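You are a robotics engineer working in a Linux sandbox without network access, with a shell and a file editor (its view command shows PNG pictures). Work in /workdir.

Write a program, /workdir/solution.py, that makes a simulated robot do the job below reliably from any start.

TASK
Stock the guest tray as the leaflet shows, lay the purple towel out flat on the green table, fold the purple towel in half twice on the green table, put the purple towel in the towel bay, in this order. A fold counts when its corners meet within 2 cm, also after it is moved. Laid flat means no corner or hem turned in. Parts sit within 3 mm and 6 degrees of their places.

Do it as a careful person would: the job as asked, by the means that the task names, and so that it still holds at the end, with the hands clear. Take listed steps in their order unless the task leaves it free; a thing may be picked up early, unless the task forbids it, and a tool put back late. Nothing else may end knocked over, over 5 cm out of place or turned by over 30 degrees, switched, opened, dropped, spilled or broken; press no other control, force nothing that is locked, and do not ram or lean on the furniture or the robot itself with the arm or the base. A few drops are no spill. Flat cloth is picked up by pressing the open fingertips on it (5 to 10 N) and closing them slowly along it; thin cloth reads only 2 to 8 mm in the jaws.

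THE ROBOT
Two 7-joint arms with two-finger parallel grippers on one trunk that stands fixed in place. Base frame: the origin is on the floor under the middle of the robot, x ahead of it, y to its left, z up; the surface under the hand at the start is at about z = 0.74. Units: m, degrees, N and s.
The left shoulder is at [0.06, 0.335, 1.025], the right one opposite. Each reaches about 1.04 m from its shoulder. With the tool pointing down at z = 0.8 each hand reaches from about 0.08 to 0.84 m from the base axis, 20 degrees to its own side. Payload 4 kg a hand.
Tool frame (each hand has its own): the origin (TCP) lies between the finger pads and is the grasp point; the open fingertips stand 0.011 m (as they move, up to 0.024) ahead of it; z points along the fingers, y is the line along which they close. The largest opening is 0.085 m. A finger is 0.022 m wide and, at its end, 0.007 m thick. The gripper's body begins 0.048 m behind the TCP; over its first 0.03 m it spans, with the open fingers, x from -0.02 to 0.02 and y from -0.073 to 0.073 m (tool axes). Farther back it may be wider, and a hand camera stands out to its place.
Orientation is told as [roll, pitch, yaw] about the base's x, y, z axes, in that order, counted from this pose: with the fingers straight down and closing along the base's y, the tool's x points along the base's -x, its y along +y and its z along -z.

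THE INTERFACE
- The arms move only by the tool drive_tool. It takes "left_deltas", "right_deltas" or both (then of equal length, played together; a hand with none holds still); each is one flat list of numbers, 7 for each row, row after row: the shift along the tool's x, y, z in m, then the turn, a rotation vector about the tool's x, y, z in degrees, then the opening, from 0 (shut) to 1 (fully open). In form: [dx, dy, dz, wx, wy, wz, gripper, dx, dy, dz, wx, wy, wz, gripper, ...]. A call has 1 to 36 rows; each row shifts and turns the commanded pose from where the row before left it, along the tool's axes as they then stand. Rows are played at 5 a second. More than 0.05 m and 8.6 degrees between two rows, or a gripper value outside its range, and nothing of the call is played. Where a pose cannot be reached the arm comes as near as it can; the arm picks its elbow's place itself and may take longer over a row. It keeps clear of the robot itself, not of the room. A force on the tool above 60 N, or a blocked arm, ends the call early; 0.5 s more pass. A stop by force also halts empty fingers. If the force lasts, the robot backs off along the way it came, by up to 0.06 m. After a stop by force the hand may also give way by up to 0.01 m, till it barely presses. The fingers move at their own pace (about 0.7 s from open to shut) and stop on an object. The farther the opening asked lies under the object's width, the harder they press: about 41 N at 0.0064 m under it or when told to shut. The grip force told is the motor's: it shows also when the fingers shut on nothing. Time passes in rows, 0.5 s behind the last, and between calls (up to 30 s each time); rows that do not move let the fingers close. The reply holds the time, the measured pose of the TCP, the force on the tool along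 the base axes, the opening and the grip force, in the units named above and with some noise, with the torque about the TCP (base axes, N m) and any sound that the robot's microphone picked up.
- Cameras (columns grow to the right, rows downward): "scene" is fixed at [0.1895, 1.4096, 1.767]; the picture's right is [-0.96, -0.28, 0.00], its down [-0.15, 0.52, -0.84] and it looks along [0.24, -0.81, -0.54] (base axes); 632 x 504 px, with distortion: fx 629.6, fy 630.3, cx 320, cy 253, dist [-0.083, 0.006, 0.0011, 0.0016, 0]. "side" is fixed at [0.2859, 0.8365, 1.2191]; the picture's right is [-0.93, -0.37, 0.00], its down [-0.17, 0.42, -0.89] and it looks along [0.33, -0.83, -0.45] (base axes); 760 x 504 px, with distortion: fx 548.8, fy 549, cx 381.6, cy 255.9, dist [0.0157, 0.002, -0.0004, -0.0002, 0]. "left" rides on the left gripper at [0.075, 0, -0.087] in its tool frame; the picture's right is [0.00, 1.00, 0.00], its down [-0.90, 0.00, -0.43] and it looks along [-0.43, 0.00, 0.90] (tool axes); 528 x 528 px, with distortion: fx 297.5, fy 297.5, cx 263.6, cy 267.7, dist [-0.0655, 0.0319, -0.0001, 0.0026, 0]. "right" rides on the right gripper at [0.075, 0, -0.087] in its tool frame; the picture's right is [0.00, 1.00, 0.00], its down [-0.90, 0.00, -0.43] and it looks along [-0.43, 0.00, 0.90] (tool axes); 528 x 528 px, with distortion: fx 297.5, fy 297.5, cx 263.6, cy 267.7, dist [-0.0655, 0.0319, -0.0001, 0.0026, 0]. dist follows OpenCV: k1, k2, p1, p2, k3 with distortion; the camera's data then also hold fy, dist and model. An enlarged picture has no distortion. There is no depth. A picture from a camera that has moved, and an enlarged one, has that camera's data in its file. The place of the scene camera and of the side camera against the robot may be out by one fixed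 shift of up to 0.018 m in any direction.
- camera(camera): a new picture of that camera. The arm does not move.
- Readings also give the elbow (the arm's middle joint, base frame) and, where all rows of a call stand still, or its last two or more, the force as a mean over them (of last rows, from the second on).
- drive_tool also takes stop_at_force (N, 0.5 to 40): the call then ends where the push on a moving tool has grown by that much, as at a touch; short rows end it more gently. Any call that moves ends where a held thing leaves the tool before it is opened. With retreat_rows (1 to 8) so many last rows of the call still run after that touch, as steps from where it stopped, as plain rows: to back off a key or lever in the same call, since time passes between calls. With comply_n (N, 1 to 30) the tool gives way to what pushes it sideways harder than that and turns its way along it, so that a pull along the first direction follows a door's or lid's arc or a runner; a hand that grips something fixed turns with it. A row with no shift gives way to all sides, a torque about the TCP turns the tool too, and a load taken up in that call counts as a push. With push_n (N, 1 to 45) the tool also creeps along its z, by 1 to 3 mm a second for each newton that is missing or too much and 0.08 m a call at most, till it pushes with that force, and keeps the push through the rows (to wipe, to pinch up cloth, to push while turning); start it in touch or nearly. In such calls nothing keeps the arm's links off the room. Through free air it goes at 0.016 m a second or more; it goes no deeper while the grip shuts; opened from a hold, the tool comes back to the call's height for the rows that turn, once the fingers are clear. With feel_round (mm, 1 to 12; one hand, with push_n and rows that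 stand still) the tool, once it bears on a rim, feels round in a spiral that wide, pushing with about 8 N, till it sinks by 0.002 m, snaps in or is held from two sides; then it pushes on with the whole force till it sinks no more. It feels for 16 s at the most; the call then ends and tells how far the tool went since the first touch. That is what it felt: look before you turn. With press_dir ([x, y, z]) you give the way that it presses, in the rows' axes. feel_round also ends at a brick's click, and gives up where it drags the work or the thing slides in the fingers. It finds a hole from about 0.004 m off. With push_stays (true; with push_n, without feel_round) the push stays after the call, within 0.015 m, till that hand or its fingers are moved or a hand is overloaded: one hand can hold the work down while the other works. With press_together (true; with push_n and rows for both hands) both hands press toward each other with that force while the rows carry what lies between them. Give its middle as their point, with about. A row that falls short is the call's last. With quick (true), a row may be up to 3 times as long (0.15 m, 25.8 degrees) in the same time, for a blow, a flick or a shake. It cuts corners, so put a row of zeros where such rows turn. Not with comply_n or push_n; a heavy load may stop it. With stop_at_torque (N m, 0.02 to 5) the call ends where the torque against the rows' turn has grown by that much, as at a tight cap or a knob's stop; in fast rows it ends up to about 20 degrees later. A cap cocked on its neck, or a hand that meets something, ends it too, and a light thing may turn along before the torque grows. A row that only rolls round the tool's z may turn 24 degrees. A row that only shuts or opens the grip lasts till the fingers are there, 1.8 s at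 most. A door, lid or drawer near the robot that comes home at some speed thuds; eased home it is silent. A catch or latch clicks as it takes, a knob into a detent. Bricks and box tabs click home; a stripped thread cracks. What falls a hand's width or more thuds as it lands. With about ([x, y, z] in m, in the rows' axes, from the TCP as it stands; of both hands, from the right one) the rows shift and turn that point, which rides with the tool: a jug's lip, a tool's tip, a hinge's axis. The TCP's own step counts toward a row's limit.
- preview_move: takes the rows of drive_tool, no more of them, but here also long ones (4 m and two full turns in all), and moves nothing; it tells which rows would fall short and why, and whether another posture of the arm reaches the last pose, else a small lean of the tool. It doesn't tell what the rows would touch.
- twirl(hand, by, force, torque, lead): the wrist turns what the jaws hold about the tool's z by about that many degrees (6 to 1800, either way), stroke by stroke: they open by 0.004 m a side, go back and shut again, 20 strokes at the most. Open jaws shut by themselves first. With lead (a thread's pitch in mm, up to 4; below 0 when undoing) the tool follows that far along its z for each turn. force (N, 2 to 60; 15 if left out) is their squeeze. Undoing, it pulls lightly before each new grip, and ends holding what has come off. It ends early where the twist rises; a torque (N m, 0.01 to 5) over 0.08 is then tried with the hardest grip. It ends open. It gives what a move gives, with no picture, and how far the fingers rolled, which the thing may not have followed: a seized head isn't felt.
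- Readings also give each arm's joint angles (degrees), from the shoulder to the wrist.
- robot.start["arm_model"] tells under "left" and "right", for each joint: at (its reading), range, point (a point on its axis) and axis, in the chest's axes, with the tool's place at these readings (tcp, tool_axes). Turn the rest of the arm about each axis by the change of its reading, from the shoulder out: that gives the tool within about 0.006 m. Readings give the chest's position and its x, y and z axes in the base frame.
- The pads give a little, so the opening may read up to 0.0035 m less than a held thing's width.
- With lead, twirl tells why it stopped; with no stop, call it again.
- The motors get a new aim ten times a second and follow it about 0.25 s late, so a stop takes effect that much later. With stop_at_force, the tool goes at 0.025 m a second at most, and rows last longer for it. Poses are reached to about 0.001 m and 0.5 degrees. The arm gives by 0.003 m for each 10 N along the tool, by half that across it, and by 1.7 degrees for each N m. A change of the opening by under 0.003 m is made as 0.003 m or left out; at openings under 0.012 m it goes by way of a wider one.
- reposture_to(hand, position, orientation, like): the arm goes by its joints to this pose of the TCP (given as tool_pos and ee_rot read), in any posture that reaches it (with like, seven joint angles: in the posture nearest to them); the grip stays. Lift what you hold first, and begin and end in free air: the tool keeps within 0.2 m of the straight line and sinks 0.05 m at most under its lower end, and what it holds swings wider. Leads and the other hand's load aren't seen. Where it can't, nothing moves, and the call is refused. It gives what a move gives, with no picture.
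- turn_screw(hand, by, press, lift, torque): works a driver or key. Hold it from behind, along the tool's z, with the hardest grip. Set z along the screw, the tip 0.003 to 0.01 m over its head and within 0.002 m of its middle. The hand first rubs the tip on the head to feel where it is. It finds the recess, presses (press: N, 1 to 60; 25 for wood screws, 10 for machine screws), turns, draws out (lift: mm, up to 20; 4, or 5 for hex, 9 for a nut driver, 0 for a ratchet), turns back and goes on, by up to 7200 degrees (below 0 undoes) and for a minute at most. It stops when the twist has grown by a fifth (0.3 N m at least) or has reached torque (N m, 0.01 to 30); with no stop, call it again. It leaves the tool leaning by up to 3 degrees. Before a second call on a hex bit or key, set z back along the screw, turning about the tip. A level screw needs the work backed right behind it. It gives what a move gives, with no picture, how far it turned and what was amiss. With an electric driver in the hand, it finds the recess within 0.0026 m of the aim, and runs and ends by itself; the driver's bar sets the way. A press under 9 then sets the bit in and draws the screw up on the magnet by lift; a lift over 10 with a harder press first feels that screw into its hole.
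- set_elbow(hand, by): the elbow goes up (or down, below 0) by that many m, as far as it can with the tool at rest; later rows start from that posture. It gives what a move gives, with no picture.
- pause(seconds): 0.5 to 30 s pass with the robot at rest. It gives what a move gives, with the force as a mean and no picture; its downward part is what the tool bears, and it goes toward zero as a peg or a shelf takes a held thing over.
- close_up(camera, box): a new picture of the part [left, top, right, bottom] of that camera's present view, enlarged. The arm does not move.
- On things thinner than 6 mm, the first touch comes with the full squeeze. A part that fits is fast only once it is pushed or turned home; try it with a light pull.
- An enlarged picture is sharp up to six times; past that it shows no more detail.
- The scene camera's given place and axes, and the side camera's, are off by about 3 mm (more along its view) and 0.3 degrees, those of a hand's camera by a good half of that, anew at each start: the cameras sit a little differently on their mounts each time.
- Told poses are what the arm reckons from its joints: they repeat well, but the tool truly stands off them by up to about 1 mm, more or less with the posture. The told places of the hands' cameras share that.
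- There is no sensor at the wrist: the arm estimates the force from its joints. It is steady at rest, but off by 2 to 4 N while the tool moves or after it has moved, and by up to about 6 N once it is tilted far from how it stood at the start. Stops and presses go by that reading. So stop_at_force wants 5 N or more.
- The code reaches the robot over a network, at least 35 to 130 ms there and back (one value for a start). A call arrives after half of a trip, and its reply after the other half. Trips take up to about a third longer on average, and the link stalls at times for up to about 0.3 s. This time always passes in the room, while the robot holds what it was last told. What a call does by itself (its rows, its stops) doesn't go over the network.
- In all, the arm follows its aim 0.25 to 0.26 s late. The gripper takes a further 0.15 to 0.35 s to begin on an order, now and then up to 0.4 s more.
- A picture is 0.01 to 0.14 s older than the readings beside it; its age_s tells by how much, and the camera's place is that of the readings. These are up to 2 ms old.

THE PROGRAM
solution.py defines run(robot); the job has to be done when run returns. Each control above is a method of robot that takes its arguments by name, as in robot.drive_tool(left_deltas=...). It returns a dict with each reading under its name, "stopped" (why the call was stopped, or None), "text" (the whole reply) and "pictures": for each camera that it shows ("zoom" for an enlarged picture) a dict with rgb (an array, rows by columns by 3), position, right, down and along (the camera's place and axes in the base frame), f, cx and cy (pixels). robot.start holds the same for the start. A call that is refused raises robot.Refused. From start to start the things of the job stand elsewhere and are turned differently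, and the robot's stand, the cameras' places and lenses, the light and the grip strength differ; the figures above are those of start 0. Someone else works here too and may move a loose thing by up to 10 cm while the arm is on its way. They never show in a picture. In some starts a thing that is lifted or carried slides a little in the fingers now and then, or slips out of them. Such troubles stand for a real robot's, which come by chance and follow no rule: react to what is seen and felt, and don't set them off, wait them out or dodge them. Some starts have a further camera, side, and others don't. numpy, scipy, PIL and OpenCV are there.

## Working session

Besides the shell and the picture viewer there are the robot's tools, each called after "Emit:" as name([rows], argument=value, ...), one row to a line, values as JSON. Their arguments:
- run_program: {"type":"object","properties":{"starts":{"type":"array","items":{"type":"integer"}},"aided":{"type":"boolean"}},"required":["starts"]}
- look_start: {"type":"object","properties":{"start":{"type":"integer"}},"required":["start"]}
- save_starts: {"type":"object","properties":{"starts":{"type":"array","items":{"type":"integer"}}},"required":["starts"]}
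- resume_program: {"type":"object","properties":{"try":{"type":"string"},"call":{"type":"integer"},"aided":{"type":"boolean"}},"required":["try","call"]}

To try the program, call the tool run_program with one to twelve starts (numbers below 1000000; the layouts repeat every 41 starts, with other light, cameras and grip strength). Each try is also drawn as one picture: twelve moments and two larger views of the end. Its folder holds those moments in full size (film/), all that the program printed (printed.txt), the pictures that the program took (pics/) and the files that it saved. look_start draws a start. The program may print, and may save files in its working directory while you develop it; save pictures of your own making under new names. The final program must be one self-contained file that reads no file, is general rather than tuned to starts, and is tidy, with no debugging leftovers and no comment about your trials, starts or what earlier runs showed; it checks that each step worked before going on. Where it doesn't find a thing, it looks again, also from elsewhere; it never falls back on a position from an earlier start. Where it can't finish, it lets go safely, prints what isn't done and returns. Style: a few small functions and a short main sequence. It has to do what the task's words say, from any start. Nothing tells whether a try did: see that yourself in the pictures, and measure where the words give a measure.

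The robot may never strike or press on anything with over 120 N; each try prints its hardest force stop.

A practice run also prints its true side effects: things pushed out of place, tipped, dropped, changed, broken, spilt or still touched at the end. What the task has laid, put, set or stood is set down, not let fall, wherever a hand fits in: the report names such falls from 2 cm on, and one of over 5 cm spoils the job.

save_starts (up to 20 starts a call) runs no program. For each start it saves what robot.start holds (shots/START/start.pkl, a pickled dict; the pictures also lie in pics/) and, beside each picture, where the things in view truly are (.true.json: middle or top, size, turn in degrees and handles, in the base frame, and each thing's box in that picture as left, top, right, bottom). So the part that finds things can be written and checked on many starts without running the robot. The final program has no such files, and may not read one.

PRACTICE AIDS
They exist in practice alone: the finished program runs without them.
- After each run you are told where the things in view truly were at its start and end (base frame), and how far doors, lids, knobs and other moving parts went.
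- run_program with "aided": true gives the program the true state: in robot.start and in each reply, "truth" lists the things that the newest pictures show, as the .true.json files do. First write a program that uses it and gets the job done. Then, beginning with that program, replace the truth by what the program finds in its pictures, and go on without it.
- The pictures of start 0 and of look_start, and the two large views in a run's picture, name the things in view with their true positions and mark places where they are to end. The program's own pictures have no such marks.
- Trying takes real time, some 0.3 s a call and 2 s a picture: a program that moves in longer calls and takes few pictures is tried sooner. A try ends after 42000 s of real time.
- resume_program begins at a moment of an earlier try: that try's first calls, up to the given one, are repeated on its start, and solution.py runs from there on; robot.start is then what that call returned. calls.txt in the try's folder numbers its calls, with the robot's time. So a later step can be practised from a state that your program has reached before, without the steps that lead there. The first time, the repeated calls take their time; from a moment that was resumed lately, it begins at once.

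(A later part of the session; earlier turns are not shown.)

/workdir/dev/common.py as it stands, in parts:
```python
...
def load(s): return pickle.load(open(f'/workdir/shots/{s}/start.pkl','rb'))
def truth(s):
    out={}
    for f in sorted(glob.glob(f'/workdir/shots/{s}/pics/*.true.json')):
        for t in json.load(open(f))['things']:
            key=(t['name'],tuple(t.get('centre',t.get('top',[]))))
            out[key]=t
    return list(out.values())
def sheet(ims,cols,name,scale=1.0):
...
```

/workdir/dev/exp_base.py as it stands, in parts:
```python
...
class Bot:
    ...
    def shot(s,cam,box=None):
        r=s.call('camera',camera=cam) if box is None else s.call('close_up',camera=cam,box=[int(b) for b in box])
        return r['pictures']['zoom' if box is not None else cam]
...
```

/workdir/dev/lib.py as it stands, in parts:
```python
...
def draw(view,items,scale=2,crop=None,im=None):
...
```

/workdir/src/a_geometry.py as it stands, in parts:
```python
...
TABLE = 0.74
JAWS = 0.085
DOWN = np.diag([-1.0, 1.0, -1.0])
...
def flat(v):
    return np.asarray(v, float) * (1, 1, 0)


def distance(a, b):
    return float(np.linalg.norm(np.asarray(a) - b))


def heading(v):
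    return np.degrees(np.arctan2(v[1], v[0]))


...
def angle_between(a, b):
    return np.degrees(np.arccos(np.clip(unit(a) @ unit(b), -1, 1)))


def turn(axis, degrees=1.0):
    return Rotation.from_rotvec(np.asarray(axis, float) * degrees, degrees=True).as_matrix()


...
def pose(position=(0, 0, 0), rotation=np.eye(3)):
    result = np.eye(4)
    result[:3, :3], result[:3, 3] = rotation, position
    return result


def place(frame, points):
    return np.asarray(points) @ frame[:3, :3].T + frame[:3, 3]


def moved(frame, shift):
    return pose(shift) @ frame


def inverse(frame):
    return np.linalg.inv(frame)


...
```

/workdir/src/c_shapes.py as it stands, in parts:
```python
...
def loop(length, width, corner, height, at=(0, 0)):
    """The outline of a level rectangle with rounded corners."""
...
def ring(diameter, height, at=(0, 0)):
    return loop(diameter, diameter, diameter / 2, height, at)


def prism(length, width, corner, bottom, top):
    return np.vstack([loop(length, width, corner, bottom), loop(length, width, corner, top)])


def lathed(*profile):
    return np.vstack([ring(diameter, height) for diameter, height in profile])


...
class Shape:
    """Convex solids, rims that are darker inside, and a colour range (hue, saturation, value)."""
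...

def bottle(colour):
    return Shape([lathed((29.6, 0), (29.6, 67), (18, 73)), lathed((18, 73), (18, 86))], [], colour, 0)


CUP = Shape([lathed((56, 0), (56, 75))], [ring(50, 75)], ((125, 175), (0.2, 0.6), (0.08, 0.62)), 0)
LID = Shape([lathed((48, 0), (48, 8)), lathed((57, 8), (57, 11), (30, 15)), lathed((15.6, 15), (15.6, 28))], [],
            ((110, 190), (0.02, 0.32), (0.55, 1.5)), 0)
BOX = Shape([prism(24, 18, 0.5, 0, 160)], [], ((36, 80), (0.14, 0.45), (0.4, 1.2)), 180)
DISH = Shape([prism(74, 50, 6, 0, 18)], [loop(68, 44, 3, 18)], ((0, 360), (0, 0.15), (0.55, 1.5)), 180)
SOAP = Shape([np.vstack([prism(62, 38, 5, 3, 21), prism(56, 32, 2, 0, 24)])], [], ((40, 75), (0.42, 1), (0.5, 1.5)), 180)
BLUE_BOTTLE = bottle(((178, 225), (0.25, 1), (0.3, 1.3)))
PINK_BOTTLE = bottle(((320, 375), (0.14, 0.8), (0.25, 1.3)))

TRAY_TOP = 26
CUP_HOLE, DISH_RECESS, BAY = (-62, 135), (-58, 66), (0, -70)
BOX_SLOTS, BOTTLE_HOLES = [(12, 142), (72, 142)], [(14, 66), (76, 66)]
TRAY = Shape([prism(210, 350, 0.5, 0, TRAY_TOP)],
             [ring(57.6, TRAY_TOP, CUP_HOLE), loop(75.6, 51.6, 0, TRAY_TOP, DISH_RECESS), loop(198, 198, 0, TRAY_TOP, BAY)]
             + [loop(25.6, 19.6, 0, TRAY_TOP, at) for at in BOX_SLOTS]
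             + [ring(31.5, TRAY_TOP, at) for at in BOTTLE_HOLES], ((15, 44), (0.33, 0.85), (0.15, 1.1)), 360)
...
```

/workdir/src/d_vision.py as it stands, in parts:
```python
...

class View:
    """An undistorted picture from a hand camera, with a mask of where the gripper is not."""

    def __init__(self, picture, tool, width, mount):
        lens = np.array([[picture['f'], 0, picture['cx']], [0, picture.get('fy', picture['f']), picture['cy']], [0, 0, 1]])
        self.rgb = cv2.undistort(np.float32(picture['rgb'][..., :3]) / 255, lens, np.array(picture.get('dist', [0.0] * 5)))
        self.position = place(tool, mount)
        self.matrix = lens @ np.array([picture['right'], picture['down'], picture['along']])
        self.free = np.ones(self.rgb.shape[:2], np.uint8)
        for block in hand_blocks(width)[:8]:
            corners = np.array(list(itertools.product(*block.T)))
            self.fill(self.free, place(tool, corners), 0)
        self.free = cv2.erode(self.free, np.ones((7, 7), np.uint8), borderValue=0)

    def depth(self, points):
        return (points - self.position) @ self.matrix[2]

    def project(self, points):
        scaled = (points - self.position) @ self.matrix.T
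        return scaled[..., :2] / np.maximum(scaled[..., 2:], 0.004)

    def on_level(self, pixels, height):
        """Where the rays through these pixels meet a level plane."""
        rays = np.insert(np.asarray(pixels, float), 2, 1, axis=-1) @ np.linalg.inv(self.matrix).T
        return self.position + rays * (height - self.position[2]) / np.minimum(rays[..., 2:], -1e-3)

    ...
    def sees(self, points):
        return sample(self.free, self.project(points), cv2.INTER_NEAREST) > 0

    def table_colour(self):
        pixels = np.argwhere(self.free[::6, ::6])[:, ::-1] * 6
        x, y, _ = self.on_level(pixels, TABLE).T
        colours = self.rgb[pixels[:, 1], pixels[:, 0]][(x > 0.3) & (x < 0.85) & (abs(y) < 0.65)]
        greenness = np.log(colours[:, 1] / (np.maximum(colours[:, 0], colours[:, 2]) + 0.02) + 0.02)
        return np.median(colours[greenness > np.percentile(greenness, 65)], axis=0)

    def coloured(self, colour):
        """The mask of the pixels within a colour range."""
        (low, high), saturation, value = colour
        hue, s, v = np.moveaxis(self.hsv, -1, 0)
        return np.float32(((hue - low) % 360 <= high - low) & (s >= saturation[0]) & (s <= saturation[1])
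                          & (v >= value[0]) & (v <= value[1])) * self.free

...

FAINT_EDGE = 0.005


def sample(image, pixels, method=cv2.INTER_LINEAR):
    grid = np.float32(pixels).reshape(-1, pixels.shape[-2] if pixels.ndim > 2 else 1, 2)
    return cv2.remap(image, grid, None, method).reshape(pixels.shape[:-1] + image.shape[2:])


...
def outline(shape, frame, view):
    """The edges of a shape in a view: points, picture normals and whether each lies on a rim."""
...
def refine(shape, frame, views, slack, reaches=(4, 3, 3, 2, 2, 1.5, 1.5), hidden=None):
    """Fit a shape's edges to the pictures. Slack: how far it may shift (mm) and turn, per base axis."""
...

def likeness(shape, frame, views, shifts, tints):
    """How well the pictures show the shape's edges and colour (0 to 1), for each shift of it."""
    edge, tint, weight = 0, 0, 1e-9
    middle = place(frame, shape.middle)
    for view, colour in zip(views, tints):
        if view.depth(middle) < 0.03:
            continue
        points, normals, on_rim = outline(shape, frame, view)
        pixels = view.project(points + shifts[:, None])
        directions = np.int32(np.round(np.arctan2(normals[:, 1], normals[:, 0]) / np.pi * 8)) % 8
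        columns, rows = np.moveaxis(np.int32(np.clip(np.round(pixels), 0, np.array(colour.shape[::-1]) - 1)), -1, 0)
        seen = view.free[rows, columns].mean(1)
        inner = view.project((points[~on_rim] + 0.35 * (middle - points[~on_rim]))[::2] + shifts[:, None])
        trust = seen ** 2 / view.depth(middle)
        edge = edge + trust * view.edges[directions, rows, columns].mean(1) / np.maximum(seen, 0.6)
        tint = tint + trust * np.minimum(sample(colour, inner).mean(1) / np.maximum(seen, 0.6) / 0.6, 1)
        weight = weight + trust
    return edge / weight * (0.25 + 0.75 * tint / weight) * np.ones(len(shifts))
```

```bash
cd /workdir; python3 - <<'E'
s=open('src/c_shapes.py').read()
a=s.index('def bottle('); b=s.index('TRAY_TOP')
s=s[:a]+'''def bottle(colour):
    return Shape([lathed((28, 0), (30, 1), (30, 65), (20, 71.5)), lathed((20, 71.5), (20, 86))], [], colour, 0)


CUP = Shape([lathed((55, 0), (56, 1), (56, 74.3), (54.6, 75))], [ring(50, 75)], ((125, 175), (0.18, 0.6), (0.08, 0.62)), 0)
LID = Shape([lathed((46, 0), (48, 6)), lathed((58, 6), (58, 9), (16, 13)), lathed((15, 13), (15, 26), (13, 28))], [],
            ((110, 190), (0.02, 0.32), (0.5, 1.5)), 0)
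BOX = Shape([prism(24, 18, 0.5, 0, 160)], [], ((30, 80), (0.14, 0.48), (0.35, 1.3)), 180)
DISH = Shape([prism(74, 50, 6, 0, 18)], [loop(68, 44, 3, 18)], ((0, 360), (0, 0.15), (0.55, 1.5)), 180)
SOAP = Shape([np.vstack([prism(62, 38, 5, 3, 21), prism(56, 32, 2, 0, 24)])], [], ((38, 75), (0.42, 1), (0.45, 1.5)), 180)
BLUE_BOTTLE = bottle(((178, 225), (0.25, 1), (0.25, 1.3)))
PINK_BOTTLE = bottle(((320, 375), (0.14, 0.8), (0.25, 1.3)))
LEAFLET = Shape([np.vstack([loop(420, 193, 0, 0), loop(420, 2, 0, 265, (0, 70))])], [], ((0, 360), (0, 0.16), (0.5, 1.5)), 360)
PADS = Shape([prism(21.8, 37.5, 4.9, 42.6, 49.05)[:, [0, 2, 1]] * (1, side, 1) + (0.0004, 0, -0.008) for side in (1, -1)],
             [], ((0, 360), (0, 1), (0, 2)), 360)

'''+s[b:]
open('src/c_shapes.py','w').write(s)
s=open('src/d_vision.py').read()
s=s.replace("def __init__(self, picture, tool, width, mount):","def __init__(self, picture, tool, width, mount, balance=1):")
s=s.replace("""        self.rgb = cv2.undistort(np.float32(picture['rgb'][..., :3]) / 255, lens, np.array(picture.get('dist', [0.0] * 5)))""",
"""        self.rgb = cv2.undistort(np.float32(picture['rgb'][..., :3] / 255 * balance), lens, np.array(picture.get('dist', [0.0] * 5)))""")
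s=s.replace("""    def on_level(""","""    def pixels_per_metre(self, point):
        return np.linalg.norm(np.cross(self.matrix[0], self.matrix[2])) / max(self.depth(point), 0.05)

    def on_level(""")
a=s.index('def likeness(')
s=s[:a]+'''def likeness(shape, frame, layers, shifts):
    """How well the pictures show the shape's edges and colour (0 to 1), for each shift of it."""
    edge = tint = weight = np.full(len(shifts), 1e-9)
    middle = place(frame, shape.middle)
    for view, edges, colour in layers:
        if view.depth(middle) < 0.03:
            continue
        points, normals, on_rim = outline(shape, frame, view)
        stride = 1 + len(points) // 100 if len(shifts) > 1 else 1
        points, normals, on_rim = points[::stride], normals[::stride], on_rim[::stride]
        pixels = np.clip(np.round(view.project(points + shifts[:, None])), 0, np.array(colour.shape[::-1]) - 1)
        columns, rows = np.moveaxis(np.int32(pixels), -1, 0)
        directions = np.int32(np.round(np.arctan2(normals[:, 1], normals[:, 0]) / np.pi * 8)) % 8
        inner = (points + 0.35 * (middle - points))[~on_rim][::2]
        seen = view.free[rows, columns].mean(1)
        trust = seen ** 2 / view.depth(middle)
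        edge = edge + trust * edges[directions, rows, columns].mean(1) / np.maximum(seen, 0.6)
        filled = sample(colour, view.project(inner + shifts[:, None])).mean(1) / np.maximum(seen, 0.6)
        tint, weight = tint + trust * np.minimum(filled / 0.6, 1), weight + trust
    return edge * (0.2 + 0.8 * tint / weight) / (weight + 0.1)


def sweep(shape, guesses, views, radius, pitch, shun=()):
    """Slide each guess over a level grid; (score, pose) for the best place of each, best first."""
    steps = np.arange(-round(radius / pitch), round(radius / pitch) + 1) * pitch
    shifts = np.array([(x, y, 0) for x in steps for y in steps])
    layers = []
    for view in views:
        blur = np.ones((1 + 2 * int(0.6 * pitch * view.pixels_per_metre(guesses[0][:3, 3])),) * 2, np.uint8)
        layers.append((view, np.array([cv2.dilate(edges, blur) for edges in view.edges]), view.coloured(shape.colour)))
    found = []
    for guess in guesses:
        scores = likeness(shape, guess, layers, shifts)
        for other in shun:
            scores[np.linalg.norm(place(guess, shape.middle) + shifts - other, axis=1) < 0.022] = 0
        found.append((scores.max(), moved(guess, shifts[scores.argmax()])))
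    return sorted(found, key=lambda entry: -entry[0])


def match(shape, guesses, views, radius, slack, shun=()):
    """The score and pose of the best fit within a radius of one of the guesses."""
    size = shape.size.max()
    rough = [frame for _, frame in sweep(shape, guesses, views, radius, size / 30, shun)[:4]]
    close = [frame for _, frame in sweep(shape, rough, views, size / 25, size / 100, shun)[:3]]
    fitted = [refine(shape, frame, views, slack) for frame in close]
    return sweep(shape, fitted, views, 0, 1e-4, shun)[0]


def candidates(shape, views, height):
    """Points at this height where the shape's colour and edges come together, likeliest first."""
    cell, size = 0.004, shape.size.max()
    points = table_grid(cell, height)
    total = weight = 0
    for view in views:
        evidence = view.coloured(shape.colour) * cv2.blur(view.edges.max(0), (5, 5))
        total, weight = total + sample(evidence, view.project(points)), weight + view.sees(points)
    density = ndimage.gaussian_filter(total / np.maximum(weight, 1), size / 3.5 / cell)
    peaks = (density == ndimage.maximum_filter(density, int(0.6 * size / cell))) & (density > 0.15 * density.max())
    return points[peaks][np.argsort(-density[peaks])]


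def table_grid(cell, height=TABLE):
    x, y = np.meshgrid(np.arange(0.18, 1.05, cell), np.arange(-0.9, 0.8, cell), indexing='ij')
    return np.stack([x, y, np.full_like(x, height)], -1)


def resting(shape, rotation, point, floor):
    """The pose in which the shape, so turned, lies on a floor with its middle over a point."""
    frame = pose(flat(point), rotation) @ pose(-shape.middle)
    return moved(frame, Z * (floor - place(frame, shape.points)[:, 2].min()))


def find(shape, views, tip, floor, yaws, slack, tries, shun=()):
    """Search the pictures for a shape that rests on a floor, tipped by a given rotation."""
    height = place(resting(shape, tip, Z, floor), shape.middle)[2]
    best = 0, None
    for point in candidates(shape, views, height)[:tries]:
        near = [view for view in views if view.sees(point + shape.points * (0.7, 0.7, 0)).any()]
        guesses = [resting(shape, turn(Z, yaw) @ tip, point, floor) for yaw in yaws]
        if near:
            best = max(best, match(shape, guesses, near, 0.45 * shape.size.max(), slack, shun), key=lambda entry: entry[0])
    return best


def camera_mount(shots):
    """Where a hand camera really sits on its hand, from how it shows the open fingertips."""
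    picture, tool, _ = shots[-1]
    brightest = np.max([shot[0]['rgb'] for shot in shots], axis=0)
    view = View({**picture, 'rgb': np.clip(brightest, 85, 150)}, tool, JAWS, CAMERA_MOUNT)
    view.free[:] = 1
    fitted = refine(PADS, sweep(PADS, [tool], [view], 0.006, 0.0004)[0][1], [view], (3, 3, 3, 0.05, 0.05, 0.05))
    return CAMERA_MOUNT - place(inverse(tool), fitted[:3, 3])

'''
s=s.replace("FAINT_EDGE = 0.005\n\n\n","").replace("class View:","CAMERA_MOUNT = np.array([0.075, 0, -0.087])\nFAINT_EDGE = 0.005\n\n\nclass View:")
open('src/d_vision.py','w').write(s)
E
cat >> dev/lib.py <<'E'
def toolof(d,h): return pose(d[h+'_tool_pos'],Rotation.from_euler('xyz',d[h+'_ee_rot'],degrees=True).as_matrix()@DOWN)
def survey_views(s,run='013'):
    P=pickle.load(open(f'runs/{run}_start{s}/survey.pkl','rb')); d=load(s); V={}
    for h in('left','right'):
        shots=[(d['pictures'][h],toolof(d,h),JAWS)]+[(p,p['tool'],p['width']) for p in P if p['hand']==h]
        m=camera_mount(shots); g=(0.6,0.75,0.66)/np.median([View(*x,m).table_colour() for x in shots],0)
        V[h]=[View(*x,m,g) for x in shots]; V[h+'m']=m
    return V
NAMES={'green rinsing cup':CUP,'green cup lid':LID,'toothbrush box':BOX,'white soap dish':DISH,'yellow soap bar':SOAP,'shampoo bottle':BLUE_BOTTLE,'body wash bottle':PINK_BOTTLE,'guest tray':TRAY,'leaflet':LEAFLET}
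E
cat > dev/t7.py <<'E'
from lib import *
I=np.eye(3)
for s in map(int,sys.argv[1:]):
    V=survey_views(s); views=V['left']+V['right']; tr=truth(s); print('==',s,((V['leftm']-CAMERA_MOUNT)*1e3).round(1),((V['rightm']-CAMERA_MOUNT)*1e3).round(1)); items=[]; shun=[]
    for name in list(NAMES)+['toothbrush box']:
        S=NAMES[name]; t0=time.time(); big=S in(TRAY,LEAFLET) if 0 else S.size.max()>.3
        yaws=[0] if not S.symmetry else np.arange(0,S.symmetry,7.5 if big else 15)
        if S is LEAFLET: yaws=np.arange(-120,-59,7.5)
        sc,T=find(S,views,I,TABLE+(0 if big else .005),yaws,(20,20,1,.2,.2,5) if big else (10,10,4,8,8,15),2 if big else 12 if S is LID else 4,shun if not big else ())
        if T is None: print(name,'none'); continue
        m=place(T,S.middle); shun.append(m) if sc>.3 and not big else 0; items.append((S,T))
        ts=[t for t in tr if t['name']==name]; t=min(ts,key=lambda t:distance(m,t['centre'])) if ts else None
        print('%-18s %.2f'%(name,sc),((m-t['centre'])*1e3).round(1) if t else m,'dyaw %.1f'%(((heading(T[:3,0])-t['yaw']+90)%180-90) if S.symmetry and t else 0),'tilt %.0f/%s'%(angle_between(T[:3,2],Z),t and t['tilt']),'%.1fs'%(time.time()-t0))
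    sheet([draw(v,items,1.5) for v in (views[1],views[2],views[4],views[5])],2,'view/a.png')
E
python3 dev/t7.py 1 3 13 30 39
```

```text
== 1 [-0.8  0.7  1.9] [ 0.  -0.1 -0.8]
green rinsing cup  0.77 [-2.8 -0.2  0.5] dyaw 0.0 tilt 5/9 0.8s
green cup lid      0.82 [-0.3 -0.2  2.6] dyaw 0.0 tilt 1/0 0.9s
toothbrush box     0.77 [-1.2 -1.2  0.5] dyaw -1.8 tilt 0/0 1.0s
white soap dish    0.87 [-0.9  0.3 -0.3] dyaw 0.2 tilt 2/0 0.7s
yellow soap bar    0.94 [-0.8 -0.5  0.8] dyaw -0.1 tilt 3/0 0.4s
shampoo bottle     0.78 [-0.5 -1.   1. ] dyaw 0.0 tilt 1/0 0.2s
body wash bottle   0.77 [-0.7 -0.2  1.1] dyaw 0.0 tilt 0/0 0.1s
guest tray         0.82 [ 0.8 -0.5 -0. ] dyaw -0.3 tilt 0/0 2.9s
leaflet            0.34 [0.3565 0.5596 0.8727] dyaw 0.0 tilt 0/None 0.6s
toothbrush box     0.77 [-1.4 -1.  -0.3] dyaw 1.9 tilt 0/0 0.9s
== 3 [-0.8 -0.   1.8] [ 1.   0.9 -2. ]
green rinsing cup  0.76 [-1.6 -1.5 -0.4] dyaw 0.0 tilt 2/0 0.8s
green cup lid      0.74 [-0.6 -1.7  0.4] dyaw 0.0 tilt 8/12 0.9s
toothbrush box     0.82 [-1.4 -0.3 -0.8] dyaw 1.3 tilt 0/0 0.9s
white soap dish    0.60 [-1.3  2.3 -1.3] dyaw -0.6 tilt 2/7 0.8s
yellow soap bar    0.94 [-1.2 -0.8  0.8] dyaw 0.2 tilt 3/0 0.6s
shampoo bottle     0.76 [-0.6 -0.6 -0.3] dyaw 0.0 tilt 0/0 0.2s
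body wash bottle   0.71 [-0.8 -0.6  0.3] dyaw 0.0 tilt 0/0 0.2s
guest tray         0.79 [-0.8  2.  -0.8] dyaw -1.4 tilt 0/0 1.1s
leaflet            0.38 [-480.2  679.3   -0.5] dyaw 0.8 tilt 0/0 0.4s
toothbrush box     0.78 [-1.5 -0.3 -1.4] dyaw -4.1 tilt 0/0 0.9s
== 13 [-1.7 -1.7  0.6] [ 1.3  0.2 -1.3]
green rinsing cup  0.64 [-1.6 -1.5 -2.8] dyaw 0.0 tilt 2/11 0.8s
green cup lid      0.80 [ 2.6 -1.5 -3.2] dyaw 0.0 tilt 1/0 1.2s
toothbrush box     0.80 [ 3.5 -0.4 -3.9] dyaw 1.1 tilt 1/0 0.8s
white soap dish    0.85 [ 3.1 -2.5 -4. ] dyaw -0.3 tilt 5/0 0.7s
yellow soap bar    0.93 [ 2.9 -1.3 -5.8] dyaw 0.8 tilt 1/0 0.7s
shampoo bottle     0.82 [-0.2 -2.   1.3] dyaw 0.0 tilt 1/0 0.1s
body wash bottle   0.84 [ 3.4 -1.3 -4.7] dyaw 0.0 tilt 0/0 0.2s
guest tray         0.80 [ 1.7 -0.3 -1.3] dyaw -0.1 tilt 0/0 1.4s
leaflet            0.20 [-647.8  345.    -0.6] dyaw -12.9 tilt 0/0 0.6s
toothbrush box     0.77 [ 2.7 -0.9 -1.5] dyaw -7.9 tilt 0/0 0.7s
== 30 [-1.2  2.5  0.3] [-2.3  0.6  0.4]
green rinsing cup  0.77 [ 0.7  0.6 -4. ] dyaw 0.0 tilt 1/0 0.9s
green cup lid      0.80 [ 0.3  0.9 -2. ] dyaw 0.0 tilt 1/0 1.0s
toothbrush box     0.69 [-0.1  1.1 -3.8] dyaw 2.4 tilt 1/0 0.8s
white soap dish    0.83 [ 0.4  0.9 -3.6] dyaw -0.2 tilt 2/0 0.8s
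yellow soap bar    0.93 [ 0.8  0.7 -4.3] dyaw 0.2 tilt 1/0 0.3s
shampoo bottle     0.74 [ 1.1  1.6 -2.9] dyaw 0.0 tilt 0/0 0.2s
body wash bottle   0.49 [ -1.6 -28.4  32.2] dyaw 0.0 tilt 2/90 0.2s
guest tray         0.82 [-0.9 -2.3  0.8] dyaw -0.2 tilt 0/0 1.3s
leaflet            0.30 [0.2651 0.309  0.8725] dyaw 0.0 tilt 0/None 0.5s
toothbrush box     0.68 [ 0.9  1.4 -2.6] dyaw -9.8 tilt 1/0 0.8s
== 39 [ 1.1  1.  -0.2] [ 0.2 -0.9  0.7]
green rinsing cup  0.76 [-1.1 -1.1 -0.9] dyaw 0.0 tilt 2/0 0.6s
green cup lid      0.66 [-0.5 -0.5 -0.7] dyaw 0.0 tilt 4/17 0.8s
toothbrush box     0.37 [ 278.2 -324.5   -1.7] dyaw 73.4 tilt 2/0 1.0s
white soap dish    0.81 [-0.7 -0.4 -1. ] dyaw -0.4 tilt 1/0 0.6s
yellow soap bar    0.91 [-1.  -0.3  0.4] dyaw 0.7 tilt 4/0 0.4s
shampoo bottle     0.73 [-0.5 -0.9  0.4] dyaw 0.0 tilt 0/0 0.2s
body wash bottle   0.70 [-0.6 -0.7  1.3] dyaw 0.0 tilt 0/0 0.2s
guest tray         0.87 [-0.8  0.1 -0.4] dyaw 0.6 tilt 0/0 1.8s
leaflet            0.27 [-1.3 -1.6 -0.2] dyaw -1.7 tilt 0/0 0.5s
toothbrush box     0.32 [ 301.3 -305.3   -1.8] dyaw 17.2 tilt 1/0 1.1s
```

```bash
cd /workdir; cat > dev/t8.py <<'E'
from lib import *
ims=[]
for s in (13,30,24):
    P=pickle.load(open(f'runs/013_start{s}/survey.pkl','rb')); d=load(s); h='left'
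    shots=[(d['pictures'][h],toolof(d,h),JAWS)]+[(p,p['tool'],p['width']) for p in P if p['hand']==h]
    m=camera_mount(shots); b=np.max([x[0]['rgb'] for x in shots],0)
    v=View({**shots[-1][0],'rgb':b},shots[-1][1],JAWS,m); v.free[:]=1; print(b[340,150],b[380,120],b[330,155])
    ims.append(draw(v,[(PADS,shots[-1][1])],2)[560:960,130:930])
V=survey_views(39); t=[t for t in truth(39) if t['name']=='leaflet'][0]; T=pose(flat(t['centre'])+Z*TABLE,turn(Z,t['yaw']))
for v in (V['left'][1],V['left'][2],V['right'][1]): ims.append(draw(v,[(LEAFLET,T)],1.5)[200:])
sheet(ims,3,'view/a.png',0.8)
E
python3 dev/t8.py
```

```text
[43 46 42] [11 11 11] [42 45 43]
[49 50 44] [41 43 36] [51 48 45]
[51 53 45] [60 57 55] [54 55 46]
```

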